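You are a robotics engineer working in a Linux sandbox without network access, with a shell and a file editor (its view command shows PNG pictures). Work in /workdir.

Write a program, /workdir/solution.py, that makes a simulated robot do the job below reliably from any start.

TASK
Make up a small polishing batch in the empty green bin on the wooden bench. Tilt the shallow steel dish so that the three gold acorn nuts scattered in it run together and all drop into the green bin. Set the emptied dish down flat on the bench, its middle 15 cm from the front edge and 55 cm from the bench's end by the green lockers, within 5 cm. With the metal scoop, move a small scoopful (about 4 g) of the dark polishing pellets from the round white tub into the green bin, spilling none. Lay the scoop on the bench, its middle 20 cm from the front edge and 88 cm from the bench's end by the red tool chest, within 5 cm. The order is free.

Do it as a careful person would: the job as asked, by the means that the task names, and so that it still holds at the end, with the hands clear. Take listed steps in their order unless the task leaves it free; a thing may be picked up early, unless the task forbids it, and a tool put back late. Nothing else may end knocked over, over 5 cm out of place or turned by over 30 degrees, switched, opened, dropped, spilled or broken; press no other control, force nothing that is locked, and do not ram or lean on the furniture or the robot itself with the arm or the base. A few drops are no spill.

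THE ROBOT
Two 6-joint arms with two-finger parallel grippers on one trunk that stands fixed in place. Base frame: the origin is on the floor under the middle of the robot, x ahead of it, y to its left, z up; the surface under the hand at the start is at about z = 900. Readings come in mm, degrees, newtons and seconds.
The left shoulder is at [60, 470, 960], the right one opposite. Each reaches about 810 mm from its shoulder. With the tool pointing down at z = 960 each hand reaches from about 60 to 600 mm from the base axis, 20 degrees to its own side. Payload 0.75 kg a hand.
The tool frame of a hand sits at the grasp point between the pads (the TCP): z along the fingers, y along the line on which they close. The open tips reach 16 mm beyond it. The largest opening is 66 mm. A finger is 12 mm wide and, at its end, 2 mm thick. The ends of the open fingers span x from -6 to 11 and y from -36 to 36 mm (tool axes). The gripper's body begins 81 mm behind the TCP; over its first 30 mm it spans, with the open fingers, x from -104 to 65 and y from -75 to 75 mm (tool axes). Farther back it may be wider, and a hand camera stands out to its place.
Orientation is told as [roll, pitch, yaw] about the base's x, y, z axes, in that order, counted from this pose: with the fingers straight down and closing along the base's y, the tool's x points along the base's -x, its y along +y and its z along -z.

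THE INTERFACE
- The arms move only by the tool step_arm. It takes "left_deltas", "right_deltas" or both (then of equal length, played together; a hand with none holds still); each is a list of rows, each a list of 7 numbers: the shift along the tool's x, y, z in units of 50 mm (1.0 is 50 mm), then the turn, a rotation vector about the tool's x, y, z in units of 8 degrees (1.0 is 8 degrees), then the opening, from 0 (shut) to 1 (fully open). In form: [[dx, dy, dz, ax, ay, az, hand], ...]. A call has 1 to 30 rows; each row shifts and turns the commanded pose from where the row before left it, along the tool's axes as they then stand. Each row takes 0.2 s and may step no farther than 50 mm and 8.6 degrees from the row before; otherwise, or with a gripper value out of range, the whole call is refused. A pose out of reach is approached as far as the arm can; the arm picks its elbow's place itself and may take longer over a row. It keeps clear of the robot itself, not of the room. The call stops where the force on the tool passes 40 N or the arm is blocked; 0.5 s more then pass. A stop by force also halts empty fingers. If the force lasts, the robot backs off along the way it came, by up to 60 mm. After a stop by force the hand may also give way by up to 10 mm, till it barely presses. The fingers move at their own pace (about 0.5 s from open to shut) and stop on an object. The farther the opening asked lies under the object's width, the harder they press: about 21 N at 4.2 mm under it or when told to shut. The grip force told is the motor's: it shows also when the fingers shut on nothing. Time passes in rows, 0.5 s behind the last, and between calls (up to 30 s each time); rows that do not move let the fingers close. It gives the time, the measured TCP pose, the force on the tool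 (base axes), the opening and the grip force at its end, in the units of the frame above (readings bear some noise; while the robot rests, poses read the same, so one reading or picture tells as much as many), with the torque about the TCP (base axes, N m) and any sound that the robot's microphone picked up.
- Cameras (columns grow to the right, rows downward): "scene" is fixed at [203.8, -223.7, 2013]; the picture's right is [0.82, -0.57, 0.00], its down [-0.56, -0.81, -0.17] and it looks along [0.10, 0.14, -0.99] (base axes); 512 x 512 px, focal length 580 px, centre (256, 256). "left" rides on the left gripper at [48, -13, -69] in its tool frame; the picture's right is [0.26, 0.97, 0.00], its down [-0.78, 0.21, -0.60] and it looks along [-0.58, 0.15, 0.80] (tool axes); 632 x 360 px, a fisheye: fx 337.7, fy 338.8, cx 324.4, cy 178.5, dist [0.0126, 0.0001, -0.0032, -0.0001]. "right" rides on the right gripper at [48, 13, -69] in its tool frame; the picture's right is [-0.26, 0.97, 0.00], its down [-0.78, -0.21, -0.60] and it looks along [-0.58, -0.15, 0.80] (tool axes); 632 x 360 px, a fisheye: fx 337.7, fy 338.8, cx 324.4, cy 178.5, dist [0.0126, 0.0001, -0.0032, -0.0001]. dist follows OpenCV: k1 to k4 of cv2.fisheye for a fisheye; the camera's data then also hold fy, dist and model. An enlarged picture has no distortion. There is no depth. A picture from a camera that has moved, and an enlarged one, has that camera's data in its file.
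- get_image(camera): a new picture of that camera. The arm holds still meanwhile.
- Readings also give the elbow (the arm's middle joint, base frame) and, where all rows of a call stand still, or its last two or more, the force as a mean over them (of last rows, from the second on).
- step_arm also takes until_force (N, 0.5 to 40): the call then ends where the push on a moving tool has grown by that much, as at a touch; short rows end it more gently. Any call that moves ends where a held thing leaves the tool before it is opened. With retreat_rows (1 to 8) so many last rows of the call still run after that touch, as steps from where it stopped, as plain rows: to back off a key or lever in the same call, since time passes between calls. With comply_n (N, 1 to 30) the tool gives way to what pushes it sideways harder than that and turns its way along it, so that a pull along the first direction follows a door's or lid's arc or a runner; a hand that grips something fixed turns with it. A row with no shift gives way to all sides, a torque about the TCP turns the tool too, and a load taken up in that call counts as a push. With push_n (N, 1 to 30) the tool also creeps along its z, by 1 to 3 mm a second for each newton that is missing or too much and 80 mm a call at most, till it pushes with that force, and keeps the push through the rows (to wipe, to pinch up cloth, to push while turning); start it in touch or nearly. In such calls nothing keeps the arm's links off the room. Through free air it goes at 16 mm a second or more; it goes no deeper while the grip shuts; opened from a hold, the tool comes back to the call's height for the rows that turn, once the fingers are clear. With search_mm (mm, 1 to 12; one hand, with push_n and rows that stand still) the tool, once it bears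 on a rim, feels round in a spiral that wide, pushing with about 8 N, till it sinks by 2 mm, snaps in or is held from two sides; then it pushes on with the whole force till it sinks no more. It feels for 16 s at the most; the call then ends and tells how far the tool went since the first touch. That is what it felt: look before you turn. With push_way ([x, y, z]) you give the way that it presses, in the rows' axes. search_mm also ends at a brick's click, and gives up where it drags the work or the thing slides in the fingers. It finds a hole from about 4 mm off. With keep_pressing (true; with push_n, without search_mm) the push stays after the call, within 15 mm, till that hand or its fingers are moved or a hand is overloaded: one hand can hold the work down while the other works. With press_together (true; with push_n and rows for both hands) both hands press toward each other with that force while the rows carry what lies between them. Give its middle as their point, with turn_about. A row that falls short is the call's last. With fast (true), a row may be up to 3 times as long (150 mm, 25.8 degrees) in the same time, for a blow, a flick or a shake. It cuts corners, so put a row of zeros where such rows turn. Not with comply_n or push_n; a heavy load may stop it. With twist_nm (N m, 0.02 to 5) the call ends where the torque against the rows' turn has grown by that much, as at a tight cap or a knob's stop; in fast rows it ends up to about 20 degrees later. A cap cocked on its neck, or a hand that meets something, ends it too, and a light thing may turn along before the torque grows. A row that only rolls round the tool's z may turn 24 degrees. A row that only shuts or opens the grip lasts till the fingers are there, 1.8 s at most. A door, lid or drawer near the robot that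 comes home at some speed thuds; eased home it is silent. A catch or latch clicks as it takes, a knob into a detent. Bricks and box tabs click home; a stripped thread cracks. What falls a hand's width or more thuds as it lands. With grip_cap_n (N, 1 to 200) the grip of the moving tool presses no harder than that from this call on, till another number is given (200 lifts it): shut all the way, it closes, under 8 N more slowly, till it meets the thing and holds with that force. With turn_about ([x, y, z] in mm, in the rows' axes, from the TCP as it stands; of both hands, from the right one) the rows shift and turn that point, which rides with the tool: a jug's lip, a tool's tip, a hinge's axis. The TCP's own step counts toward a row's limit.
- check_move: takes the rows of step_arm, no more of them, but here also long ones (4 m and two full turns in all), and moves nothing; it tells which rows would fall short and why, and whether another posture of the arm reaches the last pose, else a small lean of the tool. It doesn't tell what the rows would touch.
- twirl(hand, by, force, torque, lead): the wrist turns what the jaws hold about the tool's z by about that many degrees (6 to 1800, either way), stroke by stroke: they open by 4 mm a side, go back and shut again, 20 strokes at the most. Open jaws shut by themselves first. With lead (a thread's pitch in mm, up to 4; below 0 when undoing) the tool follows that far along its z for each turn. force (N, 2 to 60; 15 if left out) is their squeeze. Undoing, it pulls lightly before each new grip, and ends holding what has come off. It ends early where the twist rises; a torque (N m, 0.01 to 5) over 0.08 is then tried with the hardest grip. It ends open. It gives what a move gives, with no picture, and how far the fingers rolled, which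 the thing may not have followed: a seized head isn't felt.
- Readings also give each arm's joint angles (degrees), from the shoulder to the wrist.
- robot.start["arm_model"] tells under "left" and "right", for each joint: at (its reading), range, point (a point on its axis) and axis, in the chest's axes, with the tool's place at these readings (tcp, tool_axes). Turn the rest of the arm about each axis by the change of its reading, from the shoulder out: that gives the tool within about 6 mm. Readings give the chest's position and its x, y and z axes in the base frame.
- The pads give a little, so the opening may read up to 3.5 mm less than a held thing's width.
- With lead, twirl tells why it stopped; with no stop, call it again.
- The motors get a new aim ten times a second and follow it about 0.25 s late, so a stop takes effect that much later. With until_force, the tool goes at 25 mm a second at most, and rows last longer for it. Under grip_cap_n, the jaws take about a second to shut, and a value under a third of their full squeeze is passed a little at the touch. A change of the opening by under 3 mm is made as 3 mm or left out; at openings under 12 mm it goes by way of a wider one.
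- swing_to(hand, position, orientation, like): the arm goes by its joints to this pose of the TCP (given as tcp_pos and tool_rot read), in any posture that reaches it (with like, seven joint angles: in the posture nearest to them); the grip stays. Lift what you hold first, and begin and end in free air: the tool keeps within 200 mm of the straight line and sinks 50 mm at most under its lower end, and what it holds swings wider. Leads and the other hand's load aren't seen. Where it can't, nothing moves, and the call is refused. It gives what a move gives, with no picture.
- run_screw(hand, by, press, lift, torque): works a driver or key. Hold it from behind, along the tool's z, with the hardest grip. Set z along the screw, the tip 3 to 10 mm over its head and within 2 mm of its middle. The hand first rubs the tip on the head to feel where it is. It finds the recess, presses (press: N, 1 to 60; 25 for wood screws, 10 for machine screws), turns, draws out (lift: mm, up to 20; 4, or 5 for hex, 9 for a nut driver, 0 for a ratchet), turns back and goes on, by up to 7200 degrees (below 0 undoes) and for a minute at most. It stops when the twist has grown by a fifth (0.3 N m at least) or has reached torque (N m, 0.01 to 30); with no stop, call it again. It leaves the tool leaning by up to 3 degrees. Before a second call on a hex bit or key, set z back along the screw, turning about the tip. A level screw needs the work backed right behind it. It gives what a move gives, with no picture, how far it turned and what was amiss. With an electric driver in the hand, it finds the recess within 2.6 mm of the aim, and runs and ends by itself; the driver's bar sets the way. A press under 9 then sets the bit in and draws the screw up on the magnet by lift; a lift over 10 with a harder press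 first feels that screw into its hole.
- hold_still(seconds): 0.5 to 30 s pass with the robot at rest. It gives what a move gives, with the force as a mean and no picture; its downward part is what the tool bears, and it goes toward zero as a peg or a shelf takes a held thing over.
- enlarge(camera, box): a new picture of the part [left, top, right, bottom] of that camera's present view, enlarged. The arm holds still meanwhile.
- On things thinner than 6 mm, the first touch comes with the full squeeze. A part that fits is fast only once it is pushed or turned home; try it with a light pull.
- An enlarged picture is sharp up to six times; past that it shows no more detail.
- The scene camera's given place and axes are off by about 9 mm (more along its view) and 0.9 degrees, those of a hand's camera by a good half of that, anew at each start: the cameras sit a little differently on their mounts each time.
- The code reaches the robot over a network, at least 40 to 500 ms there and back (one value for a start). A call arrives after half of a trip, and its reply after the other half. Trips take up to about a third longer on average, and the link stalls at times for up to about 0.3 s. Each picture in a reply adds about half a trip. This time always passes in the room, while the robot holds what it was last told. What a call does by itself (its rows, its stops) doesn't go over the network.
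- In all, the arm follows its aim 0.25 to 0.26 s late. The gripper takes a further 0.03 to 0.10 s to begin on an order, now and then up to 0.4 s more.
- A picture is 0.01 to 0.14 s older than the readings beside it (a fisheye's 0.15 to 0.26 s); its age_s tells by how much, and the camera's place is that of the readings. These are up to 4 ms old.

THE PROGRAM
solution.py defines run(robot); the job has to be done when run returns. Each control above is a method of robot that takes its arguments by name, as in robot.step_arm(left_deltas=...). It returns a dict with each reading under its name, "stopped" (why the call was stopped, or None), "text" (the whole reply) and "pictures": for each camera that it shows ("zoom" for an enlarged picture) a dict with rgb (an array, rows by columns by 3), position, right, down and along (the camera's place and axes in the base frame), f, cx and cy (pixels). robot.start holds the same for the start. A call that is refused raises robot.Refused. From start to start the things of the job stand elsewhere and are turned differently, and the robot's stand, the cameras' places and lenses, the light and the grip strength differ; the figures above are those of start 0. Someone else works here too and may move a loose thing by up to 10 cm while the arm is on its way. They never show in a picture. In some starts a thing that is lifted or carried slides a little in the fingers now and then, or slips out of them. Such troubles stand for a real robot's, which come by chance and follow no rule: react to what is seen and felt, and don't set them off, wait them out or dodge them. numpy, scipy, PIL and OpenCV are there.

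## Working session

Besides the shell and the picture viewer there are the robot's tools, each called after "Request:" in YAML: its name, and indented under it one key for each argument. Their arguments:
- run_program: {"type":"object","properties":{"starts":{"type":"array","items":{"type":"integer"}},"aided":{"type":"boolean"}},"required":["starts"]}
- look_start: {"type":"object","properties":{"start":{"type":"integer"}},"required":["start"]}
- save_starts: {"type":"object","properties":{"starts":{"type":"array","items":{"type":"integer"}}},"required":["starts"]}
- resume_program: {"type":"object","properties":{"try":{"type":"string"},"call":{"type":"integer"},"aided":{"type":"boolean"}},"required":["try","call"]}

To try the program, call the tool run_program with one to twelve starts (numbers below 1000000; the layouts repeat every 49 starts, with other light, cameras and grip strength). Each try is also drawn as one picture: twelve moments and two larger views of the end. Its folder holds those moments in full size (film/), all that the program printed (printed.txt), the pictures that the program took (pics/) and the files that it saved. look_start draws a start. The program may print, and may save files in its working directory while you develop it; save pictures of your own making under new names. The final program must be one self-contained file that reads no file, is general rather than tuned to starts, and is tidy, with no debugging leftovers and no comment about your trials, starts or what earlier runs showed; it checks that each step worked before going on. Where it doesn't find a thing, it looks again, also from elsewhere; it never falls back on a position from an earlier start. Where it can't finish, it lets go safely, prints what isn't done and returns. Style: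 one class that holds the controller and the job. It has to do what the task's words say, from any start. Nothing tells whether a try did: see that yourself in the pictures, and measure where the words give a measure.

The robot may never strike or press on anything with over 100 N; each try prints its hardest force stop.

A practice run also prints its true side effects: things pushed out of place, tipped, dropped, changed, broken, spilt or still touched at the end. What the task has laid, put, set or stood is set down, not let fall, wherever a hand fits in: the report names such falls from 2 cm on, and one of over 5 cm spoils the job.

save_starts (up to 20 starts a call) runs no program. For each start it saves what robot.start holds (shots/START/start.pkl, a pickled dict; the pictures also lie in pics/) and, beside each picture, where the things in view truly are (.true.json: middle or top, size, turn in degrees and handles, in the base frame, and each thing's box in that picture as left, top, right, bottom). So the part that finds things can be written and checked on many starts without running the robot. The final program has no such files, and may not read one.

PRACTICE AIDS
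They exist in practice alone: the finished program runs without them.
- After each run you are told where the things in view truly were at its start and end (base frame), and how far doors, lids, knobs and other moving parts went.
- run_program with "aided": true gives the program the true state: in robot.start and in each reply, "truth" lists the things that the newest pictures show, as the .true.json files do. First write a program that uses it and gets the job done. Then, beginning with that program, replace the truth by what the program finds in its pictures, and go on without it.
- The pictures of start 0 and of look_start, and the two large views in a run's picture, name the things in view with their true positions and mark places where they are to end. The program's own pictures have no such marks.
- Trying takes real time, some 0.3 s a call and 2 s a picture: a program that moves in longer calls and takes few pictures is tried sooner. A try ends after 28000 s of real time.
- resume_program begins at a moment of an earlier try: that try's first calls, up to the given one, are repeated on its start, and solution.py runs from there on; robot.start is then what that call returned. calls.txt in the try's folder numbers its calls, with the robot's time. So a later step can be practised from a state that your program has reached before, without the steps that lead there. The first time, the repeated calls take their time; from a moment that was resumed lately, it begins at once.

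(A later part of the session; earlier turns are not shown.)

```bash
cd /workdir; sed -n 1,420p solution.py
```

```text
"""Make up a polishing batch: a scoopful of pellets and three nuts go into the green bin.

The cameras and the arms' joints are first calibrated against the grain of the bench top. Things are
then found by fitting their outlines to the pictures, and are looked at again before each contact.
Lengths are in mm and angles in degrees; a pose is a pair (position, rotation matrix) in the base frame.
"""
from itertools import product
from types import SimpleNamespace

import cv2
import numpy as np
from scipy.optimize import least_squares, minimize
from scipy.spatial.transform import Rotation

BENCH, CLUTTER_TOP = 900.0, 1040.0
UP = np.array([0.0, 0.0, 1.0])
DOWN = np.diag([-1.0, 1.0, -1.0])  # the tool pointing straight down

# The arms. Joint values are (yaw, shoulder, elbow, roll, pitch, twist); postures are the right arm's.
SHOULDER = {"left": np.array([60.0, 470.0, 960.0]), "right": np.array([60.0, -470.0, 960.0])}
MIRROR = {"left": np.array([-1, 1, 1, -1, 1, -1]), "right": np.ones(6)}
UPPER_ARM, FOREARM, HAND, CRANK = 305.9, 300.0, 200.0, 11.3
REACH = UPPER_ARM + FOREARM - 8  # nearer its full length the elbow may snap through
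JOINT_LOW = np.array([-170, -100, 10, -170, 12, -170])
JOINT_HIGH = np.array([170, 68, 165, 170, 124, 170])
FRICTION_LOW = np.array([-0.25, -1.2, -0.6, -0.3, -0.5, -0.25])  # how far each joint trails its aim
FRICTION_HIGH = np.array([0.25, 0.35, 0.6, 0.3, 0.5, 0.25])
PARKED = np.array([-55, -30, 85, 0, 110, 0])
CALIBRATION_POSTURES = np.array([[-15, -10, 100, 35, 95, -35], [55, -15, 105, -50, 90, -115],
                                 [45, -10, 90, -45, 95, 10], [50, -5, 92, -20, 95, 110],
                                 [-35, -40, 120, 40, 80, 115], [-20, 22, 60, 55, 115, 95]])
END_POSTURE = {"left": np.array([-10, -3, 64, -16, 113, 65]), "right": np.array([-42, 10, 48, -18, 98, 32])}
# Corners of the gripper's body in the tool's frame.
GRIPPER = np.array([[x, y, z] for x in (-104, -50, 0, 65) for y in (-28, 28) for z in (-81, -125)]
                   + [[x, y, z] for x in (-30, 35) for y in (-55, 55) for z in (-81, -111)]
                   + [[x, y, z] for x in (-40, 40) for y in (-40, 40) for z in (-160, -230)], float)

# A flat map of the bench's front part.
CELL = 2.0
MAP = np.stack(np.meshgrid(np.arange(150, 850, CELL), np.arange(-800, 800, CELL), [BENCH], indexing="ij"),
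               -1)[:, :, 0]


def spin(vector):
    return Rotation.from_rotvec(np.radians(vector)).as_matrix()


def spin_of(rotation):
    return np.degrees(Rotation.from_matrix(rotation).as_rotvec())


def rx(angle):
    c, s = np.cos(np.radians(angle)), np.sin(np.radians(angle))
    return np.array([[1, 0, 0], [0, c, -s], [0, s, c]])


def ry(angle):
    c, s = np.cos(np.radians(angle)), np.sin(np.radians(angle))
    return np.array([[c, 0, s], [0, 1, 0], [-s, 0, c]])


def rz(angle):
    c, s = np.cos(np.radians(angle)), np.sin(np.radians(angle))
    return np.array([[c, -s, 0], [s, c, 0], [0, 0, 1]])


def bearing(vector):
    return np.degrees(np.arctan2(vector[1], vector[0]))


def place(pose, points):
    return pose[0] + np.asarray(points, float) @ pose[1].T


def chain(first, second):
    return place(first, second[0]), first[1] @ second[1]


def inverse(pose):
    return -pose[1].T @ pose[0], pose[1].T


def shifted(pose, shift):
    return pose[0] + shift, pose[1]


def tool_pose(hand, q):
    """The tool's pose at some joint values."""
    upper, fore = rz(q[0]) @ ry(q[1] + CRANK), rz(q[0]) @ ry(q[1] + q[2])
    tool = fore @ rz(q[3]) @ ry(q[4]) @ rz(q[5])
    return SHOULDER[hand] + UPPER_ARM * upper[:, 2] + FOREARM * fore[:, 2] + HAND * tool[:, 2], tool


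def joints_for(hand, pose):
    """The joint values, with the elbow up, that bring the tool to a pose or as near as it gets."""
    wrist = pose[0] - HAND * pose[1][:, 2] - SHOULDER[hand]
    span = np.clip(np.linalg.norm(wrist), 20, REACH)
    lean = np.arctan2(np.hypot(*wrist[:2]), wrist[2])
    upper = np.degrees(lean - np.arccos((UPPER_ARM ** 2 + span ** 2 - FOREARM ** 2) / (2 * UPPER_ARM * span)))
    fore = np.degrees(lean + np.arccos((FOREARM ** 2 + span ** 2 - UPPER_ARM ** 2) / (2 * FOREARM * span)))
    m = (rz(bearing(wrist)) @ ry(fore)).T @ pose[1]
    return np.array([bearing(wrist), upper - CRANK, fore - upper + CRANK, bearing(m[:, 2]),
                     np.degrees(np.arccos(np.clip(m[2, 2], -1, 1))), bearing(m[2, :2] * [-1, 1])])


def sweep(start, goal, step=6.0):
    return np.linspace(start, goal, 2 + int(np.abs(goal - start).max() / step))[1:]


def between(poses, step=30.0, swing=6.0):
    """The poses after the first, filled in so that no step is longer or turns farther than given."""
    path = []
    for (p0, r0), (p1, r1) in zip(poses, poses[1:]):
        turn = spin_of(r0.T @ r1)
        count = int(np.ceil(max(np.linalg.norm(p1 - p0) / step, np.linalg.norm(turn) / swing, 1)))
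        path += [(p0 + (p1 - p0) * k / count, r0 @ spin(turn * k / count)) for k in range(1, count + 1)]
    return path


def ease(hand, poses, per_mm=1.0):
    """How far the arm stays from its joints' limits and its full length along a way; below zero it falls short."""
    poses = poses[:1] + between(poses, 40, 12)
    q = np.array([joints_for(hand, pose) for pose in poses])
    if len(q) > 1 and np.abs(np.diff(q, axis=0)).max() > 90:
        return -90.0
    span = max(np.linalg.norm(p - HAND * r[:, 2] - SHOULDER[hand]) for p, r in poses)
    return min((q - JOINT_LOW).min(), (JOINT_HIGH - q).min(), per_mm * (REACH - span))


def box(length, width, height):
    along = np.linspace(-0.5, 0.5, 7)
    ring = [(a, b) for a in along for b in along if 0.5 in (abs(a), abs(b))]
    return np.array([[a * length, b * width, z] for a, b in ring for z in (0, height)])


def cone(foot, rim, height):
    return np.array([rz(a) @ [r, 0, z] for a in range(0, 360, 10) for r, z in ((foot, 0), (rim, height))])


def trough(*sections):
    """Points on arcs across the x axis, each given as (x, half the width, height of its ends)."""
    across = np.linspace(-1, 1, 13)
    return np.array([[x, width * np.sin(1.3 * a) / np.sin(1.3), 2 + (height - 2) * (1 - np.cos(1.3 * a)) / 0.73]
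                     for x, width, height in sections for a in across])


def rod(height, *sections):
    return np.array([[x, 0, height] + rx(a) @ [0, 0, r] for x, r in sections for a in range(0, 360, 30)])


# The things as convex parts; each has its origin on the bench under its middle, the scoop its nose at +x.
BOWL = trough((-23, 35.5, 33), (15, 37.7, 33), (53, 38, 33), (70, 37.3, 28), (85, 36, 22), (97, 30.4, 15),
              (105, 20.6, 11), (109.5, 11, 7))
HANDLE = rod(24.7, (-109.5, 7), (-105, 9), (-95, 10), (-75, 9), (-45, 7.2), (-23, 5.7))
SHAPES = {"tub": [cone(74, 84, 80)], "bin": [box(160, 110, 60)], "dish": [box(120, 150, 25)], "scoop": [BOWL, HANDLE]}
# Steel walls mirror the bench, so only what lies within their rim is sure to look like steel.
FACES = {**SHAPES, "dish": [box(120, 150, 25)[1::2]],
         "scoop": [np.vstack([BOWL[::13], BOWL[12::13], BOWL[-13:]]), HANDLE]}
SYMMETRY = {"tub": 1, "bin": 180, "dish": 180, "scoop": 360}

# The scoop's nose and the axis that it rolls about, and the corner over which the dish pours.
NOSE, SCOOP_AXIS, LIP = np.array([109.0, 0.0, 0.0]), np.array([0.0, 0.0, 37.0]), np.array([-60.0, -75.0, 25.0])

HAND_FOR, OTHER = {"scoop": "right", "dish": "left"}, {"right": "left", "left": "right"}
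OPENING = {"scoop": 0.35, "dish": 0.45}
FINGER_TIP = np.array([4.0, 0.0, 16.0])
BEYOND_FINGERS, BETWEEN_FINGERS = [0.03, -0.35, 0.94], [0.0, 0.0, 1.0]  # lines of sight in a hand camera's axes
# From where the idle hand's camera watches: a thing and offsets from it.
WATCH_POSTS = {"left": ("tub", [[-260, 305, 420], [-210, 340, 430]]), "right": ("bin", [[-80, -380, 300]])}
ENOUGH_PELLETS, MOST_PELLETS = 7, 10  # about 4 g, at 0.47 g a pellet
PELLET_AREA = 35.0  # what one adds to the picture of a load, in square mm


def scoop_grasp(side, turn, lean):
    """The tool pinching the bowl's flat back wall beside the handle, where the scoop cannot droop."""
    rotation = rx(-side * lean) @ rz(turn) @ DOWN
    return np.array([-22.0, 18.5 * side, 17.0]) - rotation @ FINGER_TIP, rotation


def dish_grasp(along, lean):
    """The tool pinching the dish's left wall."""
    return np.array([along, 74.0, 23.5]), ry(-lean) @ DOWN


DIGGING_GRASPS = [scoop_grasp(side, -90, lean) for side in (-1, 1) for lean in (0, 12)]
SHIFTING_GRASPS = [scoop_grasp(side, 90, lean) for side in (1, -1) for lean in (0, 12)]
DISH_GRASPS = [dish_grasp(along, lean) for along in (0, -15, 15, -30, 30) for lean in (40, 30)]


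def scoop_way(middle, heading, stations):
    """The scoop's poses with its nose at stations (ahead, height, pitch); a positive pitch has the nose down."""
    turns = [rz(heading) @ ry(pitch) for *_, pitch in stations]
    return [(middle + rz(heading) @ [ahead, 0, height] - turn @ NOSE, turn)
            for (ahead, height, _), turn in zip(stations, turns)]


def dish_way(middle, heading, stations):
    """The dish's poses at stations (height of its pouring corner, tilt), with the row of nuts aimed at a middle."""
    way = []
    for height, tilt in stations:
        facing = rz(heading + (110 - tilt) / 5.5)
        turn = facing @ ry(tilt) @ rz(120)
        way.append((middle + facing @ [-37, -24, height] - turn @ LIP, turn))
    return way


def lens(view, angle):
    return angle * (1 + np.polyval([*view.dist[::-1], 0], angle * angle))


def project(view, points, pose=None):
    """The pixels at which a view shows some points."""
    position, rotation = pose or view.pose
    d = (np.asarray(points, float) - position) @ rotation
    off_axis = np.hypot(d[..., 0], d[..., 1]) + 1e-9
    if view.dist is None:
        scale = 1 / np.maximum(d[..., 2], 1e-3)
    else:
        scale = lens(view, np.arctan2(off_axis, d[..., 2])) / off_axis
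    return np.clip(view.centre + view.focal * d[..., :2] * scale[..., None], -3000, 3000)


def rays(view, pixels):
    """Directions in the camera's own axes."""
    m = (np.asarray(pixels, float) - view.centre) / view.focal
    radius = np.linalg.norm(m, axis=-1, keepdims=True) + 1e-9
    angle = np.arctan(radius)
    if view.dist is not None:
        for _ in range(6):
            angle = angle + radius - lens(view, angle)
    return np.concatenate([m / radius * np.sin(angle), np.cos(angle)], -1)


def landing(pose, directions):
    """Where rays from a camera meet the plane of the bench top."""
    d = directions @ pose[1].T
    return pose[0] + d * (BENCH - pose[0][2]) / np.minimum(d[..., 2:], -1e-3)


def ground_seen(view):
    """For each pixel the point where its ray meets the plane of the bench top."""
    rows, columns = np.mgrid[:len(view.tone), :view.tone.shape[1]]
    return landing(view.pose, rays(view, np.dstack([columns, rows])))


def sample(view, image, points, pose=None):
    """The values of a view's image at some points in space."""
    pixels = project(view, points, pose).astype(np.float32).reshape(-1, np.shape(points)[-2], 2)
    return cv2.remap(image.astype(np.float32), pixels, None, cv2.INTER_LINEAR).reshape(np.shape(points)[:-1])


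def nudged(pose, change):
    return pose[0] + change[:3], spin(change[3:]) @ pose[1]


def blur(image, sigma):
    return cv2.GaussianBlur(image.astype(np.float32), (0, 0), sigma)


def tones(rgb):
    """Warmth, greenness and lightness of each pixel, on a logarithmic scale."""
    red, green, blue = np.log(blur(rgb, 0.8) + 6).transpose(2, 0, 1)
    return np.dstack([red - blue, green - (red + blue) / 2, (red + green + blue) / 3])


def wood_tone(tone):
    """The commonest brown among the pixels."""
    brown = tone[(np.abs(tone - [0.8, 0.05, 4.7]) < [0.45, 0.12, 0.9]).all(-1)]
    if len(brown) < 500:
        raise RuntimeError("a camera does not see the bench")
    middle = np.median(brown, 0)
    return np.median(brown[(np.abs(brown - middle) < [0.15, 0.07, 0.6]).all(-1)], 0)


def is_wood(view):
    warm, green, light = view.tone.transpose(2, 0, 1)
    return (np.abs(warm) < 0.2) & (np.abs(green) < 0.07) & (light > -0.9) & (light < 0.5)


def grain(view, pose):
    """The wood's pattern as the view shows it on the map, and where it shows it."""
    wood = cv2.morphologyEx(is_wood(view).astype(np.uint8), cv2.MORPH_CLOSE, np.ones((3, 3)))
    wood = cv2.erode(wood, np.ones((7, 7)), borderValue=0)
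    d = MAP - pose[0]
    reach = np.linalg.norm(d, axis=2)
    sharp = (reach ** 2 < -3.5 * d[..., 2] * view.focal[0]) & (d @ pose[1][:, 2] > 0.3 * reach)
    seen = ((sample(view, wood, MAP, pose) > 0.99) & sharp).astype(np.float32)
    light = sample(view, view.tone[..., 2], MAP, pose) * seen
    fine, coarse = (blur(light, sigma) / (blur(seen, sigma) + 1e-4) for sigma in (1.2, 6))
    return np.tanh((fine - coarse) / 0.06) * seen, seen


def match_grain(view, pose, reference, reach, half=22):
    """Pairs of rays of the view and the points of the reference map that show the same grain."""
    def correlate(area, patch):
        return cv2.matchTemplate(area, patch, cv2.TM_CCORR)

    pattern, seen = grain(view, pose)
    n = int(reach / CELL)
    known_pattern, known = (np.pad(image, n) for image in reference)
    here, there = [], []
    for i in range(0, len(MAP) - 2 * half, half):
        for j in range(0, MAP.shape[1] - 2 * half, half):
            box = np.s_[i:i + 2 * half, j:j + 2 * half]
            wide = np.s_[i:i + 2 * (half + n), j:j + 2 * (half + n)]
            patch, mask = pattern[box], seen[box]
            if mask.mean() < 0.5:
                continue
            power = correlate(known_pattern[wide] ** 2, mask) * correlate(known[wide], patch ** 2)
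            shared = np.minimum(1, correlate(known[wide], mask) / (0.4 * mask.size))
            score = correlate(known_pattern[wide], patch) / np.sqrt(np.maximum(power, 1e-3)) * shared
            k, l = np.unravel_index(score.argmax(), score.shape)
            if score[k, l] > 0.5 and 0 < min(k, l) and max(k, l) < 2 * n:
                peak = [0.5 * (a - c) / (a - 2 * b + c - 1e-9)
                        for a, b, c in (score[k - 1:k + 2, l], score[k, l - 1:l + 2])]
                here.append(MAP[box][mask > 0].mean(0))
                there.append(here[-1] + CELL * np.array([k - n + peak[0], l - n + peak[1], 0]))
    return (np.reshape(here, (-1, 3)) - pose[0]) @ pose[1], np.reshape(there, (-1, 3))


def register(view, reference):
    """Those matches of a hand's view with the map that agree on one place of its camera."""
    def misses(change):
        return (landing(nudged(view.pose, change), directions) - points)[:, :2]

    change, leeway = np.zeros(6), np.array([20, 20, 20, 4, 4, 4])
    for reach, scatter in ((80, 6), (20, 2), (8, 1)):
        directions, points = match_grain(view, nudged(view.pose, change), reference, reach)
        if len(points) < 8:
            return directions[:0], points[:0]
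        for scale in (4 * scatter, scatter):
            change = least_squares(lambda x: np.append(misses(x), x / leeway), change, loss="cauchy",
                                   f_scale=scale, x_scale=leeway).x
    good = np.linalg.norm(misses(change), axis=1) < 2.5
    good &= good.mean() > 0.6 and good.sum() >= 8
    return directions[good], points[good]


def ground_at(x, y):
    return np.stack(np.meshgrid(x, y, [BENCH], indexing="ij"), -1)[:, :, 0]


def fill(shape, outlines):
    mask = np.zeros(shape[:2], np.uint8)
    for outline in outlines:
        cv2.fillConvexPoly(mask, cv2.convexHull(np.round(outline * 16).astype(np.int32)), 1, cv2.LINE_8, 4)
    return mask


def silhouette(view, name, pose):
    return fill(view.tone.shape, [project(view, place(pose, part)) for part in SHAPES[name]])


def contour(view, parts, pose, spacing=4.0):
    """Pixels along the outline of some convex parts in a view, with their outward normals one mm long."""
    hulls = [cv2.convexHull(project(view, place(pose, part)).astype(np.float32))[:, 0] for part in parts]
    pixels_per_mm = view.focal[0] / np.linalg.norm(pose[0] - view.pose[0])
    points, normals = [], []
    for hull in hulls:
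        sides = np.roll(hull, -1, 0) - hull
        lengths = np.linalg.norm(sides, axis=1) + 1e-9
        ends = np.cumsum(lengths)
        along = np.linspace(0, ends[-1], 1 + int(ends[-1] / (spacing * pixels_per_mm)), endpoint=False)
        k = np.searchsorted(ends, along, side="right")
        points.append(hull[k] + sides[k] * (1 - (ends[k] - along) / lengths[k])[:, None])
        normals.append(sides[k, ::-1] * [1, -1] / lengths[k, None] * pixels_per_mm)
    points, normals = np.concatenate(points), np.concatenate(normals)
    outer = np.ones(len(points), bool)
    for hull in hulls if len(hulls) > 1 else []:
        sides, offsets = np.roll(hull, -1, 0) - hull, (points + normals)[:, None] - hull
        outer &= (sides[:, 0] * offsets[..., 1] - sides[:, 1] * offsets[..., 0] < 0).any(1)
    return points[outer], normals[outer]


def flanks(view, evidence, name, pose, depths):
    """The evidence just inside the outline of a thing's face, and just outside that of its body."""
    sides = []
    for parts, sign in ((FACES[name], -1), (SHAPES[name], 1)):
        points, normals = contour(view, parts, pose)
        pixels = points[:, None] + sign * normals[:, None] * np.array(depths)[:, None]
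        sides.append(cv2.remap(evidence, pixels.astype(np.float32), None, cv2.INTER_LINEAR).mean(1))
    return sides


def fit_outline(name, sights, pose_of, steps, leeway=None):
    """Vary a thing's pose till its outline parts it best from its ground in all (view, evidence) pairs.

    Gives the pose and the shares of the outline that the pictures confirm and that they deny.
    """
    def cost(x, depths):
        sides = [flanks(*sight, name, pose_of(x), depths) for sight in sights]
        doubt = 0 if leeway is None else 0.02 * np.sum((x / leeway) ** 2)
        return sum(outside.mean() - inside.mean() for inside, outside in sides) + doubt

    x = np.zeros(len(steps))
    for depths, size in (([2, 5, 9, 14], 1.0), ([0.7, 1.5, 3, 5], 0.4), ([0.5, 1, 2], 0.15)):
        simplex = x + np.vstack([0 * x, np.diag(steps)]) * size
        x = minimize(cost, x, args=(depths,), method="Nelder-Mead",
                     options=dict(initial_simplex=simplex, xatol=0.3 * size, fatol=0.01)).x
    return (pose_of(x), *agreement(name, sights, pose_of(x)))


def agreement(name, sights, pose):
    """The shares of a thing's outline that the pictures confirm and that they deny."""
    sides = [flanks(*sight, name, pose, [4, 6]) for sight in sights]
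    confirmed = [min(np.mean(inside > 0.3), np.mean(1 - outside) / 2) for inside, outside in sides]
    denied = [np.mean(inside < -0.3) for inside, _ in sides]
    return max(confirmed), max(denied)


def candidates(name, sights, count=3):
    """The likeliest poses of a thing anywhere on the map."""
    height = max(part[:, 2].max() for part in SHAPES[name]) / 2
    ground = (MAP + height * UP)[::2, ::2]
    evidence = np.clip(sum(sample(view, image, ground) for view, image in sights), -1, 3)
    headings = np.arange(0, SYMMETRY[name], 8)
    scores = []
    for heading in headings:
        body = fill((71, 71), [(part @ rz(heading).T)[:, 1::-1] / (2 * CELL) + 35 for part in SHAPES[name]])
        rim = cv2.dilate(body, np.ones((9, 9))) - body
```

Request:
run_program:
  starts: [1012,1013,1014,1015,1016,1017,1018,1019,1020,1021,1022,1023]

```text
start 1012: the program ran to its end; ended at 380 s after 173 calls; force stops 0; side effects: none; picture: runs/048_start1012/film.png
truly, at the start (base frame, mm): parts dish middle [370.0, 200.0, 912.0], turned 0.0 degrees; finished bin middle [370.0, 30.0, 930.0], turned 90.0 degrees; tarnished acorn nut middle [340.0, 220.0, 919.0], turned 0.0 degrees; tarnished acorn nut middle [370.0, 175.0, 919.0], turned 0.0 degrees; tarnished acorn nut middle [400.0, 220.0, 919.0], turned 0.0 degrees; main bench top top [630.0, -200.0, 900.0], turned -90.0 degrees; flour scoop middle [390.0, -374.0, 921.0], turned 5.0 degrees; tub of tumbling media middle [390.0, -144.0, 940.0], turned 92.0 degrees; idle screw middle [549.0, -350.0, 970.0], turned to 0.0 degrees (shut 0.0, open 180.0); carburettor top middle [600.0, -350.0, 1025.0], turned -90.0 degrees; new spark plug middle [590.0, 460.0, 944.0], turned 0.0 degrees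; used spark plug middle [590.0, 420.0, 944.0], turned 0.0 degrees; horn fuse middle [600.0, -514.0, 937.0], turned -90.0 degrees; sooty spark plug middle [590.0, 380.0, 944.0], turned 0.0 degrees; choke knob middle [628.0, -388.0, 998.0], slid to -0.0 (shut 0.0, open 15.0); lamp fuse middle [600.0, -560.0, 937.0], turned -90.0 degrees
truly, at the end (base frame, mm): parts dish middle [384.0, 294.0, 912.0], turned -1.0 degrees; finished bin middle [365.0, 29.0, 930.0], turned 89.0 degrees; tarnished acorn nut middle [312.0, -1.0, 919.0], turned -128.0 degrees; tarnished acorn nut middle [397.0, -9.0, 917.0], turned 81.0 degrees; tarnished acorn nut middle [370.0, 15.0, 918.0], turned -59.0 degrees; main bench top top [630.0, -200.0, 900.0], turned -90.0 degrees; flour scoop middle [430.0, -359.0, 921.0], turned 44.0 degrees; tub of tumbling media middle [390.0, -144.0, 940.0], turned 92.0 degrees
truly, parts that move: idle screw turns from 0 (shut) to 180 (open) degrees: 0 at the start, 0 to 0 on the way, 0 at the end; choke knob slides from 0 (shut) to 15 (open) mm: -0 at the start, -0 to -0 on the way, -0 at the end; remote button slides from 0 (shut) to 5 (open) mm: -0 at the start, -0 to -0 on the way, -0 at the end; fuse drawer slides from 0 (shut) to 304 (open) mm: 0 at the start, 0 to 0 on the way, 0 at the end; supply switch turns from 0 (shut) to 50 (open) degrees: -0 at the start, -0 to -0 on the way, -0 at the end; bearing drawer slides from 0 (shut) to 304 (open) mm: 0 at the start, 0 to 0 on the way, 0 at the end; voltage dial turns from 0 (shut) to 180 (open) degrees: 0 at the start, 0 to 0 on the way, 0 at the end; relay drawer slides from 0 (shut) to 304 (open) mm: 0 at the start, 0 to 0 on the way, 0 at the end

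start 1013: the program ran to its end; ended at 571 s after 301 calls; force stops 0; side effects: none; picture: runs/048_start1013/film.png
truly, at the start (base frame, mm): parts dish middle [470.0, 200.0, 912.0], turned 0.0 degrees; finished bin middle [470.0, 30.0, 930.0], turned 90.0 degrees; tarnished acorn nut middle [440.0, 220.0, 919.0], turned 0.0 degrees; tarnished acorn nut middle [470.0, 175.0, 919.0], turned 0.0 degrees; tarnished acorn nut middle [500.0, 220.0, 919.0], turned 0.0 degrees; flour scoop middle [456.0, -397.0, 921.0], turned 99.0 degrees; tub of tumbling media middle [475.0, -123.0, 940.0], turned 180.0 degrees; idle screw middle [649.0, -350.0, 970.0], turned to 0.0 degrees (shut 0.0, open 180.0); bearing drawer middle [490.0, -444.0, 767.0], slid to 0.0 (shut 0.0, open 304.0); carburettor top middle [700.0, -350.0, 1025.0], turned -90.0 degrees; relay drawer middle [490.0, 533.0, 767.0], slid to 0.0 (shut 0.0, open 304.0); new spark plug middle [690.0, 460.0, 944.0], turned 0.0 degrees
truly, at the end (base frame, mm): parts dish middle [481.0, 298.0, 912.0], turned 0.0 degrees; finished bin middle [461.0, 19.0, 930.0], turned 93.0 degrees; tarnished acorn nut middle [408.0, -3.0, 917.0], turned 35.0 degrees; tarnished acorn nut middle [448.0, 38.0, 922.0], turned -37.0 degrees; tarnished acorn nut middle [467.0, -11.0, 919.0], turned -44.0 degrees; flour scoop middle [530.0, -366.0, 921.0], turned 150.0 degrees; tub of tumbling media middle [476.0, -123.0, 940.0], turned 179.0 degrees
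truly, parts that move: idle screw turns from 0 (shut) to 180 (open) degrees: 0 at the start, 0 to 0 on the way, 0 at the end; bearing drawer slides from 0 (shut) to 304 (open) mm: 0 at the start, 0 to 0 on the way, 0 at the end; relay drawer slides from 0 (shut) to 304 (open) mm: 0 at the start, 0 to 0 on the way, 0 at the end; choke knob slides from 0 (shut) to 15 (open) mm: -0 at the start, -0 to -0 on the way, -0 at the end; fuse drawer slides from 0 (shut) to 304 (open) mm: 0 at the start, 0 to 0 on the way, 0 at the end; supply switch turns from 0 (shut) to 50 (open) degrees: -0 at the start, -0 to -0 on the way, -0 at the end; voltage dial turns from 0 (shut) to 180 (open) degrees: 0 at the start, 0 to 0 on the way, 0 at the end

start 1014: the program ran to its end; ended at 300 s after 152 calls; force stops 0; side effects: none; picture: runs/048_start1014/film.png
truly, at the start (base frame, mm): parts dish middle [470.0, 200.0, 912.0], turned 0.0 degrees; finished bin middle [471.0, 19.0, 930.0], turned 88.0 degrees; tarnished acorn nut middle [440.0, 220.0, 919.0], turned 0.0 degrees; tarnished acorn nut middle [470.0, 175.0, 919.0], turned 0.0 degrees; tarnished acorn nut middle [500.0, 220.0, 919.0], turned 0.0 degrees; main bench top top [730.0, -200.0, 900.0], turned -90.0 degrees; flour scoop middle [442.0, -418.0, 921.0], turned -99.0 degrees; tub of tumbling media middle [470.0, -140.0, 940.0], turned 0.0 degrees; idle screw middle [649.0, -350.0, 970.0], turned to 0.0 degrees (shut 0.0, open 180.0); bearing drawer middle [490.0, -444.0, 767.0], slid to 0.0 (shut 0.0, open 304.0); carburettor top middle [700.0, -350.0, 1025.0], turned -90.0 degrees; relay drawer middle [490.0, 533.0, 767.0], slid to 0.0 (shut 0.0, open 304.0); new spark plug middle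 [690.0, 460.0, 944.0], turned 0.0 degrees; used spark plug middle [690.0, 420.0, 944.0], turned 0.0 degrees
truly, at the end (base frame, mm): parts dish middle [476.0, 297.0, 912.0], turned 1.0 degrees; finished bin middle [465.0, 4.0, 930.0], turned 86.0 degrees; tarnished acorn nut middle [413.0, 36.0, 917.0], turned 139.0 degrees; tarnished acorn nut middle [520.0, 25.0, 919.0], turned -163.0 degrees; tarnished acorn nut middle [455.0, -29.0, 919.0], turned -52.0 degrees; main bench top top [730.0, -200.0, 900.0], turned -90.0 degrees; flour scoop middle [531.0, -365.0, 921.0], turned 47.0 degrees; tub of tumbling media middle [470.0, -140.0, 940.0], turned 0.0 degrees
truly, parts that move: idle screw turns from 0 (shut) to 180 (open) degrees: 0 at the start, 0 to 0 on the way, 0 at the end; bearing drawer slides from 0 (shut) to 304 (open) mm: 0 at the start, 0 to 0 on the way, 0 at the end; relay drawer slides from 0 (shut) to 304 (open) mm: 0 at the start, 0 to 0 on the way, 0 at the end; choke knob slides from 0 (shut) to 15 (open) mm: -0 at the start, -0 to -0 on the way, -0 at the end; fuse drawer slides from 0 (shut) to 304 (open) mm: 0 at the start, 0 to 0 on the way, 0 at the end; supply switch turns from 0 (shut) to 50 (open) degrees: -0 at the start, -0 to -0 on the way, -0 at the end; voltage dial turns from 0 (shut) to 180 (open) degrees: 0 at the start, 0 to 0 on the way, 0 at the end

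start 1015: the program ran to its end; ended at 541 s after 259 calls; force stops 0; side effects: none; picture: runs/048_start1015/film.png
truly, at the start (base frame, mm): parts dish middle [370.0, 150.0, 912.0], turned 0.0 degrees; finished bin middle [370.0, -20.0, 930.0], turned 90.0 degrees; tarnished acorn nut middle [340.0, 170.0, 919.0], turned 0.0 degrees; tarnished acorn nut middle [370.0, 125.0, 919.0], turned 0.0 degrees; tarnished acorn nut middle [400.0, 170.0, 919.0], turned 0.0 degrees; main bench top top [630.0, -250.0, 900.0], turned -90.0 degrees; flour scoop middle [367.0, -387.0, 921.0], turned 156.0 degrees; tub of tumbling media middle [381.0, -198.0, 940.0], turned 95.0 degrees; new spark plug middle [590.0, 410.0, 944.0], turned 0.0 degrees; used spark plug middle [590.0, 370.0, 944.0], turned 0.0 degrees; hex bolt middle [530.0, 650.0, 924.0], turned 17.0 degrees; sooty spark plug middle [590.0, 330.0, 944.0], turned 0.0 degrees; spark plug rack middle [590.0, 350.0, 912.0], turned -90.0 degrees; relay drawer middle [390.0, 483.0, 767.0], slid to 0.0 (shut 0.0, open 304.0); idle screw middle [549.0, -400.0, 970.0], turned to 0.0 degrees (shut 0.0, open 180.0); brass spacer middle [610.0, 590.0, 907.0], turned 0.0 degrees
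truly, at the end (base frame, mm): parts dish middle [383.0, 243.0, 912.0], turned 0.0 degrees; finished bin middle [358.0, -31.0, 930.0], turned 91.0 degrees; tarnished acorn nut middle [295.0, -33.0, 919.0], turned -30.0 degrees; tarnished acorn nut middle [404.0, -2.0, 919.0], turned -79.0 degrees; tarnished acorn nut middle [335.0, -68.0, 919.0], turned -66.0 degrees; flour scoop middle [431.0, -417.0, 921.0], turned 61.0 degrees; tub of tumbling media middle [381.0, -198.0, 940.0], turned 95.0 degrees
truly, parts that move: relay drawer slides from 0 (shut) to 304 (open) mm: 0 at the start, 0 to 0 on the way, 0 at the end; idle screw turns from 0 (shut) to 180 (open) degrees: 0 at the start, 0 to 0 on the way, 0 at the end; choke knob slides from 0 (shut) to 15 (open) mm: -0 at the start, -0 to -0 on the way, -0 at the end; remote button slides from 0 (shut) to 5 (open) mm: -0 at the start, -0 to -0 on the way, -0 at the end; fuse drawer slides from 0 (shut) to 304 (open) mm: 0 at the start, 0 to 0 on the way, 0 at the end; supply switch turns from 0 (shut) to 50 (open) degrees: -0 at the start, -0 to -0 on the way, -0 at the end; bearing drawer slides from 0 (shut) to 304 (open) mm: 0 at the start, 0 to 0 on the way, 0 at the end; voltage dial turns from 0 (shut) to 180 (open) degrees: 0 at the start, 0 to 0 on the way, 0 at the end

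start 1016: the program ran to its end; ended at 354 s after 161 calls; force stops 0; side effects: none; picture: runs/048_start1016/film.png
truly, at the start (base frame, mm): parts dish middle [470.0, 200.0, 912.0], turned 0.0 degrees; finished bin middle [456.0, 23.0, 930.0], turned 88.0 degrees; tarnished acorn nut middle [440.0, 220.0, 919.0], turned 0.0 degrees; tarnished acorn nut middle [470.0, 175.0, 919.0], turned 0.0 degrees; tarnished acorn nut middle [500.0, 220.0, 919.0], turned 0.0 degrees; main bench top top [730.0, -200.0, 900.0], turned -90.0 degrees; flour scoop middle [447.0, -404.0, 921.0], turned -26.0 degrees; tub of tumbling media middle [485.0, -145.0, 940.0], turned 175.0 degrees; relay drawer middle [490.0, 533.0, 767.0], slid to 0.0 (shut 0.0, open 304.0); new spark plug middle [690.0, 460.0, 944.0], turned 0.0 degrees; used spark plug middle [690.0, 420.0, 944.0], turned 0.0 degrees
truly, at the end (base frame, mm): parts dish middle [479.0, 294.0, 912.0], turned 0.0 degrees; finished bin middle [454.0, 9.0, 930.0], turned 94.0 degrees; tarnished acorn nut middle [424.0, 3.0, 919.0], turned 40.0 degrees; tarnished acorn nut middle [512.0, 31.0, 919.0], turned -46.0 degrees; tarnished acorn nut middle [514.0, -1.0, 917.0], turned 138.0 degrees; main bench top top [730.0, -200.0, 900.0], turned -90.0 degrees; flour scoop middle [527.0, -362.0, 921.0], turned 44.0 degrees; tub of tumbling media middle [485.0, -145.0, 940.0], turned 175.0 degrees
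truly, parts that move: relay drawer slides from 0 (shut) to 304 (open) mm: 0 at the start, 0 to 0 on the way, 0 at the end; idle screw turns from 0 (shut) to 180 (open) degrees: 0 at the start, 0 to 0 on the way, 0 at the end; bearing drawer slides from 0 (shut) to 304 (open) mm: 0 at the start, 0 to 0 on the way, 0 at the end; choke knob slides from 0 (shut) to 15 (open) mm: -0 at the start, -0 to -0 on the way, -0 at the end; fuse drawer slides from 0 (shut) to 304 (open) mm: 0 at the start, 0 to 0 on the way, 0 at the end; voltage dial turns from 0 (shut) to 180 (open) degrees: 0 at the start, 0 to 0 on the way, 0 at the end; supply switch turns from 0 (shut) to 50 (open) degrees: -0 at the start, -0 to -0 on the way, -0 at the end

start 1017: the program ran to its end; ended at 433 s after 182 calls; force stops 0; side effects: none; picture: runs/048_start1017/film.png
truly, at the start (base frame, mm): parts dish middle [420.0, 150.0, 912.0], turned 0.0 degrees; finished bin middle [420.0, -20.0, 930.0], turned 90.0 degrees; tarnished acorn nut middle [390.0, 170.0, 919.0], turned 0.0 degrees; tarnished acorn nut middle [420.0, 125.0, 919.0], turned 0.0 degrees; tarnished acorn nut middle [450.0, 170.0, 919.0], turned 0.0 degrees; main bench top top [680.0, -250.0, 900.0], turned -90.0 degrees; flour scoop middle [454.0, -492.0, 921.0], turned -142.0 degrees; tub of tumbling media middle [379.0, -190.0, 940.0], turned 170.0 degrees; new spark plug middle [640.0, 410.0, 944.0], turned 0.0 degrees; hex bolt middle [580.0, 650.0, 924.0], turned 17.0 degrees; relay drawer middle [440.0, 483.0, 767.0], slid to 0.0 (shut 0.0, open 304.0); used spark plug middle [640.0, 370.0, 944.0], turned 0.0 degrees; spark plug rack middle [640.0, 350.0, 912.0], turned -90.0 degrees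; idle screw middle [599.0, -400.0, 970.0], turned to 0.0 degrees (shut 0.0, open 180.0); fitted spark plug middle [650.0, -115.0, 1001.0], turned -90.0 degrees
truly, at the end (base frame, mm): parts dish middle [436.0, 244.0, 912.0], turned 0.0 degrees; finished bin middle [414.0, -27.0, 930.0], turned 93.0 degrees; tarnished acorn nut middle [354.0, -6.0, 917.0], turned 71.0 degrees; tarnished acorn nut middle [423.0, 3.0, 917.0], turned -104.0 degrees; tarnished acorn nut middle [450.0, -28.0, 919.0], turned 66.0 degrees; main bench top top [680.0, -250.0, 900.0], turned -90.0 degrees; flour scoop middle [479.0, -411.0, 921.0], turned 60.0 degrees; tub of tumbling media middle [379.0, -190.0, 940.0], turned 170.0 degrees
truly, parts that move: relay drawer slides from 0 (shut) to 304 (open) mm: 0 at the start, 0 to 0 on the way, 0 at the end; idle screw turns from 0 (shut) to 180 (open) degrees: 0 at the start, 0 to 0 on the way, 0 at the end; choke knob slides from 0 (shut) to 15 (open) mm: -0 at the start, -0 to -0 on the way, -0 at the end; bearing drawer slides from 0 (shut) to 304 (open) mm: 0 at the start, 0 to 0 on the way, 0 at the end; fuse drawer slides from 0 (shut) to 304 (open) mm: 0 at the start, 0 to 0 on the way, 0 at the end; supply switch turns from 0 (shut) to 50 (open) degrees: -0 at the start, -0 to -0 on the way, -0 at the end; voltage dial turns from 0 (shut) to 180 (open) degrees: 0 at the start, 0 to 0 on the way, 0 at the end
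Interrupted: the dish is not in the hand

start 1018: the program ran to its end; ended at 454 s after 199 calls; force stops 0; side effects: none; picture: runs/048_start1018/film.png
truly, at the start (base frame, mm): parts dish middle [370.0, 150.0, 912.0], turned 0.0 degrees; finished bin middle [370.0, -20.0, 930.0], turned 90.0 degrees; tarnished acorn nut middle [340.0, 170.0, 919.0], turned 0.0 degrees; tarnished acorn nut middle [370.0, 125.0, 919.0], turned 0.0 degrees; tarnished acorn nut middle [400.0, 170.0, 919.0], turned 0.0 degrees; main bench top top [630.0, -250.0, 900.0], turned -90.0 degrees; flour scoop middle [450.0, -475.0, 921.0], turned 112.0 degrees; tub of tumbling media middle [370.0, -190.0, 940.0], turned 0.0 degrees; new spark plug middle [590.0, 410.0, 944.0], turned 0.0 degrees; hex bolt middle [530.0, 650.0, 924.0], turned 17.0 degrees; used spark plug middle [590.0, 370.0, 944.0], turned 0.0 degrees; relay drawer middle [390.0, 483.0, 767.0], slid to 0.0 (shut 0.0, open 304.0); spark plug rack middle [590.0, 350.0, 912.0], turned -90.0 degrees; brass spacer middle [610.0, 590.0, 907.0], turned 0.0 degrees; idle screw middle [549.0, -400.0, 970.0], turned to 0.0 degrees (shut 0.0, open 180.0); fitted spark plug middle [600.0, -115.0, 1001.0], turned -90.0 degrees
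truly, at the end (base frame, mm): parts dish middle [382.0, 240.0, 912.0], turned 0.0 degrees; finished bin middle [366.0, -29.0, 930.0], turned 89.0 degrees; tarnished acorn nut middle [310.0, -57.0, 919.0], turned -42.0 degrees; tarnished acorn nut middle [407.0, -30.0, 919.0], turned -115.0 degrees; tarnished acorn nut middle [317.0, 7.0, 917.0], turned 171.0 degrees; main bench top top [630.0, -250.0, 900.0], turned -90.0 degrees; flour scoop middle [433.0, -423.0, 921.0], turned 45.0 degrees; tub of tumbling media middle [370.0, -190.0, 940.0], turned 0.0 degrees
truly, parts that move: relay drawer slides from 0 (shut) to 304 (open) mm: 0 at the start, 0 to 0 on the way, 0 at the end; idle screw turns from 0 (shut) to 180 (open) degrees: 0 at the start, 0 to 0 on the way, 0 at the end; choke knob slides from 0 (shut) to 15 (open) mm: -0 at the start, -0 to -0 on the way, -0 at the end; remote button slides from 0 (shut) to 5 (open) mm: -0 at the start, -0 to -0 on the way, -0 at the end; supply switch turns from 0 (shut) to 50 (open) degrees: -0 at the start, -0 to -0 on the way, -0 at the end; bearing drawer slides from 0 (shut) to 304 (open) mm: 0 at the start, 0 to 0 on the way, 0 at the end; voltage dial turns from 0 (shut) to 180 (open) degrees: 0 at the start, 0 to 0 on the way, 0 at the end; fuse drawer slides from 0 (shut) to 304 (open) mm: 0 at the start, 0 to 0 on the way, 0 at the end

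start 1019: the program ran to its end; ended at 389 s after 197 calls; force stops 0; side effects: none; picture: runs/048_start1019/film.png
truly, at the start (base frame, mm): parts dish middle [420.0, 250.0, 912.0], turned 0.0 degrees; finished bin middle [420.0, 80.0, 930.0], turned 90.0 degrees; tarnished acorn nut middle [390.0, 270.0, 919.0], turned 0.0 degrees; tarnished acorn nut middle [420.0, 225.0, 919.0], turned 0.0 degrees; tarnished acorn nut middle [450.0, 270.0, 919.0], turned 0.0 degrees; main bench top top [680.0, -150.0, 900.0], turned -90.0 degrees; flour scoop middle [437.0, -280.0, 921.0], turned -154.0 degrees; tub of tumbling media middle [420.0, -90.0, 940.0], turned 0.0 degrees; idle screw middle [599.0, -300.0, 970.0], turned to 0.0 degrees (shut 0.0, open 180.0); used spark plug middle [640.0, 470.0, 944.0], turned 0.0 degrees; new spark plug middle [640.0, 510.0, 944.0], turned 0.0 degrees; sooty spark plug middle [640.0, 430.0, 944.0], turned 0.0 degrees; horn fuse middle [650.0, -464.0, 937.0], turned -90.0 degrees; lamp fuse middle [650.0, -510.0, 937.0], turned -90.0 degrees; carburettor top middle [650.0, -300.0, 1025.0], turned -90.0 degrees; fan fuse middle [650.0, -556.0, 937.0], turned -90.0 degrees
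truly, at the end (base frame, mm): parts dish middle [433.0, 347.0, 912.0], turned 1.0 degrees; finished bin middle [422.0, 69.0, 930.0], turned 91.0 degrees; tarnished acorn nut middle [426.0, 102.0, 919.0], turned -170.0 degrees; tarnished acorn nut middle [364.0, 104.0, 917.0], turned 46.0 degrees; tarnished acorn nut middle [411.0, 52.0, 919.0], turned 37.0 degrees; main bench top top [680.0, -150.0, 900.0], turned -90.0 degrees; flour scoop middle [479.0, -311.0, 921.0], turned 45.0 degrees; tub of tumbling media middle [420.0, -90.0, 940.0], turned 0.0 degrees
truly, parts that move: idle screw turns from 0 (shut) to 180 (open) degrees: 0 at the start, 0 to 0 on the way, 0 at the end; bearing drawer slides from 0 (shut) to 304 (open) mm: 0 at the start, 0 to 0 on the way, 0 at the end; choke knob slides from 0 (shut) to 15 (open) mm: -0 at the start, -0 to -0 on the way, -0 at the end; fuse drawer slides from 0 (shut) to 304 (open) mm: 0 at the start, 0 to 0 on the way, 0 at the end; relay drawer slides from 0 (shut) to 304 (open) mm: 0 at the start, 0 to 0 on the way, 0 at the end; supply switch turns from 0 (shut) to 50 (open) degrees: -0 at the start, -0 to -0 on the way, -0 at the end; voltage dial turns from 0 (shut) to 180 (open) degrees: 0 at the start, 0 to 0 on the way, 0 at the end; spark test button slides from 0 (shut) to 5 (open) mm: -0 at the start, -0 to -0 on the way, -0 at the end

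start 1020: the program ran to its end; ended at 398 s after 211 calls; force stops 0; side effects: none; picture: runs/048_start1020/film.png
truly, at the start (base frame, mm): parts dish middle [470.0, 200.0, 912.0], turned 0.0 degrees; finished bin middle [483.0, 35.0, 930.0], turned -77.0 degrees; tarnished acorn nut middle [440.0, 220.0, 919.0], turned 0.0 degrees; tarnished acorn nut middle [470.0, 175.0, 919.0], turned 0.0 degrees; tarnished acorn nut middle [500.0, 220.0, 919.0], turned 0.0 degrees; main bench top top [730.0, -200.0, 900.0], turned -90.0 degrees; flour scoop middle [455.0, -414.0, 921.0], turned -93.0 degrees; tub of tumbling media middle [475.0, -151.0, 940.0], turned 84.0 degrees; relay drawer middle [490.0, 533.0, 767.0], slid to 0.0 (shut 0.0, open 304.0); new spark plug middle [690.0, 460.0, 944.0], turned 0.0 degrees; used spark plug middle [690.0, 420.0, 944.0], turned 0.0 degrees
truly, at the end (base frame, mm): parts dish middle [481.0, 294.0, 912.0], turned -2.0 degrees; finished bin middle [481.0, 34.0, 930.0], turned -75.0 degrees; tarnished acorn nut middle [458.0, 15.0, 919.0], turned 39.0 degrees; tarnished acorn nut middle [450.0, 59.0, 917.0], turned -14.0 degrees; tarnished acorn nut middle [530.0, 53.0, 917.0], turned 151.0 degrees; main bench top top [730.0, -200.0, 900.0], turned -90.0 degrees; flour scoop middle [529.0, -380.0, 921.0], turned -136.0 degrees; tub of tumbling media middle [475.0, -151.0, 940.0], turned 84.0 degrees
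truly, parts that move: relay drawer slides from 0 (shut) to 304 (open) mm: 0 at the start, 0 to 0 on the way, 0 at the end; idle screw turns from 0 (shut) to 180 (open) degrees: 0 at the start, 0 to 0 on the way, 0 at the end; bearing drawer slides from 0 (shut) to 304 (open) mm: 0 at the start, 0 to 0 on the way, 0 at the end; choke knob slides from 0 (shut) to 15 (open) mm: -0 at the start, -0 to -0 on the way, -0 at the end; fuse drawer slides from 0 (shut) to 304 (open) mm: 0 at the start, 0 to 0 on the way, 0 at the end; supply switch turns from 0 (shut) to 50 (open) degrees: -0 at the start, -0 to -0 on the way, -0 at the end; voltage dial turns from 0 (shut) to 180 (open) degrees: 0 at the start, 0 to 0 on the way, 0 at the end
Interrupted: the dish is not in the hand

start 1021: the program ran to its end; ended at 790 s after 373 calls; force stops 2, the hardest at 44 N; side effects: none; picture: runs/048_start1021/film.png
truly, at the start (base frame, mm): parts dish middle [370.0, 250.0, 912.0], turned 0.0 degrees; finished bin middle [346.0, 80.0, 930.0], turned 103.0 degrees; tarnished acorn nut middle [340.0, 270.0, 919.0], turned 0.0 degrees; tarnished acorn nut middle [370.0, 225.0, 919.0], turned 0.0 degrees; tarnished acorn nut middle [400.0, 270.0, 919.0], turned 0.0 degrees; main bench top top [630.0, -150.0, 900.0], turned -90.0 degrees; flour scoop middle [391.0, -410.0, 921.0], turned 152.0 degrees; tub of tumbling media middle [363.0, -100.0, 940.0], turned -83.0 degrees; idle screw middle [549.0, -300.0, 970.0], turned to 0.0 degrees (shut 0.0, open 180.0); used spark plug middle [590.0, 470.0, 944.0], turned 0.0 degrees; sooty spark plug middle [590.0, 430.0, 944.0], turned 0.0 degrees; new spark plug middle [590.0, 510.0, 944.0], turned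 0.0 degrees; horn fuse middle [600.0, -464.0, 937.0], turned -90.0 degrees; carburettor top middle [600.0, -300.0, 1025.0], turned -90.0 degrees; lamp fuse middle [600.0, -510.0, 937.0], turned -90.0 degrees; fan fuse middle [600.0, -556.0, 937.0], turned -90.0 degrees
truly, at the end (base frame, mm): parts dish middle [385.0, 344.0, 912.0], turned -1.0 degrees; finished bin middle [346.0, 73.0, 930.0], turned 102.0 degrees; tarnished acorn nut middle [287.0, 97.0, 919.0], turned 109.0 degrees; tarnished acorn nut middle [353.0, 43.0, 917.0], turned -32.0 degrees; tarnished acorn nut middle [359.0, 79.0, 919.0], turned -50.0 degrees; main bench top top [630.0, -150.0, 900.0], turned -90.0 degrees; flour scoop middle [434.0, -314.0, 921.0], turned 44.0 degrees; tub of tumbling media middle [364.0, -75.0, 940.0], turned -79.0 degrees
truly, parts that move: idle screw turns from 0 (shut) to 180 (open) degrees: 0 at the start, 0 to 0 on the way, 0 at the end; choke knob slides from 0 (shut) to 15 (open) mm: -0 at the start, -0 to -0 on the way, -0 at the end; bearing drawer slides from 0 (shut) to 304 (open) mm: 0 at the start, 0 to 0 on the way, 0 at the end; fuse drawer slides from 0 (shut) to 304 (open) mm: 0 at the start, 0 to 0 on the way, 0 at the end; remote button slides from 0 (shut) to 5 (open) mm: -0 at the start, -0 to -0 on the way, -0 at the end; relay drawer slides from 0 (shut) to 304 (open) mm: 0 at the start, 0 to 0 on the way, 0 at the end; voltage dial turns from 0 (shut) to 180 (open) degrees: 0 at the start, 0 to 0 on the way, 0 at the end; supply switch turns from 0 (shut) to 50 (open) degrees: -0 at the start, -0 to -0 on the way, -0 at the end
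Interrupted: the scoop is not in the hand
Interrupted: the scoop has slid in the fingers
Interrupted: the scoop has been moved
Interrupted: the scoop is not in the hand
Interrupted: the fingers met something at the scoop
Interrupted: the fingers met something at the scoop
Interrupted: the dish is not in the hand

start 1022: the program ran to its end; ended at 627 s after 284 calls; force stops 0; side effects: none; picture: runs/048_start1022/film.png
truly, at the start (base frame, mm): parts dish middle [470.0, 200.0, 912.0], turned 0.0 degrees; finished bin middle [397.0, 17.0, 930.0], turned 93.0 degrees; tarnished acorn nut middle [440.0, 220.0, 919.0], turned 0.0 degrees; tarnished acorn nut middle [470.0, 175.0, 919.0], turned 0.0 degrees; tarnished acorn nut middle [500.0, 220.0, 919.0], turned 0.0 degrees; main bench top top [730.0, -200.0, 900.0], turned -90.0 degrees; flour scoop middle [437.0, -400.0, 921.0], turned 145.0 degrees; tub of tumbling media middle [470.0, -140.0, 940.0], turned 0.0 degrees; idle screw middle [649.0, -350.0, 970.0], turned to 0.0 degrees (shut 0.0, open 180.0); bearing drawer middle [490.0, -444.0, 767.0], slid to 0.0 (shut 0.0, open 304.0); carburettor top middle [700.0, -350.0, 1025.0], turned -90.0 degrees; relay drawer middle [490.0, 533.0, 767.0], slid to 0.0 (shut 0.0, open 304.0); new spark plug middle [690.0, 460.0, 944.0], turned 0.0 degrees; used spark plug middle [690.0, 420.0, 944.0], turned 0.0 degrees
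truly, at the end (base frame, mm): parts dish middle [478.0, 292.0, 912.0], turned 0.0 degrees; finished bin middle [395.0, 5.0, 930.0], turned 85.0 degrees; tarnished acorn nut middle [334.0, -26.0, 919.0], turned -5.0 degrees; tarnished acorn nut middle [440.0, 17.0, 917.0], turned 148.0 degrees; tarnished acorn nut middle [449.0, -24.0, 919.0], turned 45.0 degrees; main bench top top [730.0, -200.0, 900.0], turned -90.0 degrees; flour scoop middle [529.0, -368.0, 921.0], turned 46.0 degrees; tub of tumbling media middle [471.0, -140.0, 940.0], turned 0.0 degrees
truly, parts that move: idle screw turns from 0 (shut) to 180 (open) degrees: 0 at the start, 0 to 0 on the way, 0 at the end; bearing drawer slides from 0 (shut) to 304 (open) mm: 0 at the start, 0 to 0 on the way, 0 at the end; relay drawer slides from 0 (shut) to 304 (open) mm: 0 at the start, 0 to 0 on the way, 0 at the end; choke knob slides from 0 (shut) to 15 (open) mm: -0 at the start, -0 to -0 on the way, -0 at the end; fuse drawer slides from 0 (shut) to 304 (open) mm: 0 at the start, 0 to 0 on the way, 0 at the end; voltage dial turns from 0 (shut) to 180 (open) degrees: 0 at the start, 0 to 0 on the way, 0 at the end; supply switch turns from 0 (shut) to 50 (open) degrees: -0 at the start, -0 to -0 on the way, -0 at the end
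Interrupted: the scoop is not in the hand
Interrupted: the dish is not in the hand

start 1023: the program ran to its end; ended at 280 s after 153 calls; force stops 0; side effects: none; picture: runs/048_start1023/film.png
truly, at the start (base frame, mm): parts dish middle [420.0, 250.0, 912.0], turned 0.0 degrees; finished bin middle [420.0, 80.0, 930.0], turned 90.0 degrees; tarnished acorn nut middle [390.0, 270.0, 919.0], turned 0.0 degrees; tarnished acorn nut middle [420.0, 225.0, 919.0], turned 0.0 degrees; tarnished acorn nut middle [450.0, 270.0, 919.0], turned 0.0 degrees; main bench top top [680.0, -150.0, 900.0], turned -90.0 degrees; flour scoop middle [465.0, -355.0, 921.0], turned 150.0 degrees; tub of tumbling media middle [413.0, -83.0, 940.0], turned -95.0 degrees; idle screw middle [599.0, -300.0, 970.0], turned to 0.0 degrees (shut 0.0, open 180.0); used spark plug middle [640.0, 470.0, 944.0], turned 0.0 degrees; new spark plug middle [640.0, 510.0, 944.0], turned 0.0 degrees; sooty spark plug middle [640.0, 430.0, 944.0], turned 0.0 degrees; horn fuse middle [650.0, -464.0, 937.0], turned -90.0 degrees; carburettor top middle [650.0, -300.0, 1025.0], turned -90.0 degrees; lamp fuse middle [650.0, -510.0, 937.0], turned -90.0 degrees; fan fuse middle [650.0, -556.0, 937.0], turned -90.0 degrees
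truly, at the end (base frame, mm): parts dish middle [439.0, 340.0, 912.0], turned -1.0 degrees; finished bin middle [421.0, 70.0, 930.0], turned 92.0 degrees; tarnished acorn nut middle [471.0, 57.0, 919.0], turned 57.0 degrees; tarnished acorn nut middle [400.0, 83.0, 917.0], turned 165.0 degrees; tarnished acorn nut middle [360.0, 32.0, 917.0], turned -56.0 degrees; main bench top top [680.0, -150.0, 900.0], turned -90.0 degrees; flour scoop middle [479.0, -314.0, 921.0], turned 44.0 degrees; tub of tumbling media middle [413.0, -83.0, 940.0], turned -95.0 degrees
truly, parts that move: idle screw turns from 0 (shut) to 180 (open) degrees: 0 at the start, 0 to 0 on the way, 0 at the end; bearing drawer slides from 0 (shut) to 304 (open) mm: 0 at the start, 0 to 0 on the way, 0 at the end; choke knob slides from 0 (shut) to 15 (open) mm: -0 at the start, -0 to -0 on the way, -0 at the end; fuse drawer slides from 0 (shut) to 304 (open) mm: 0 at the start, 0 to 0 on the way, 0 at the end; relay drawer slides from 0 (shut) to 304 (open) mm: 0 at the start, 0 to 0 on the way, 0 at the end; supply switch turns from 0 (shut) to 50 (open) degrees: -0 at the start, -0 to -0 on the way, -0 at the end; voltage dial turns from 0 (shut) to 180 (open) degrees: 0 at the start, 0 to 0 on the way, 0 at the end
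```

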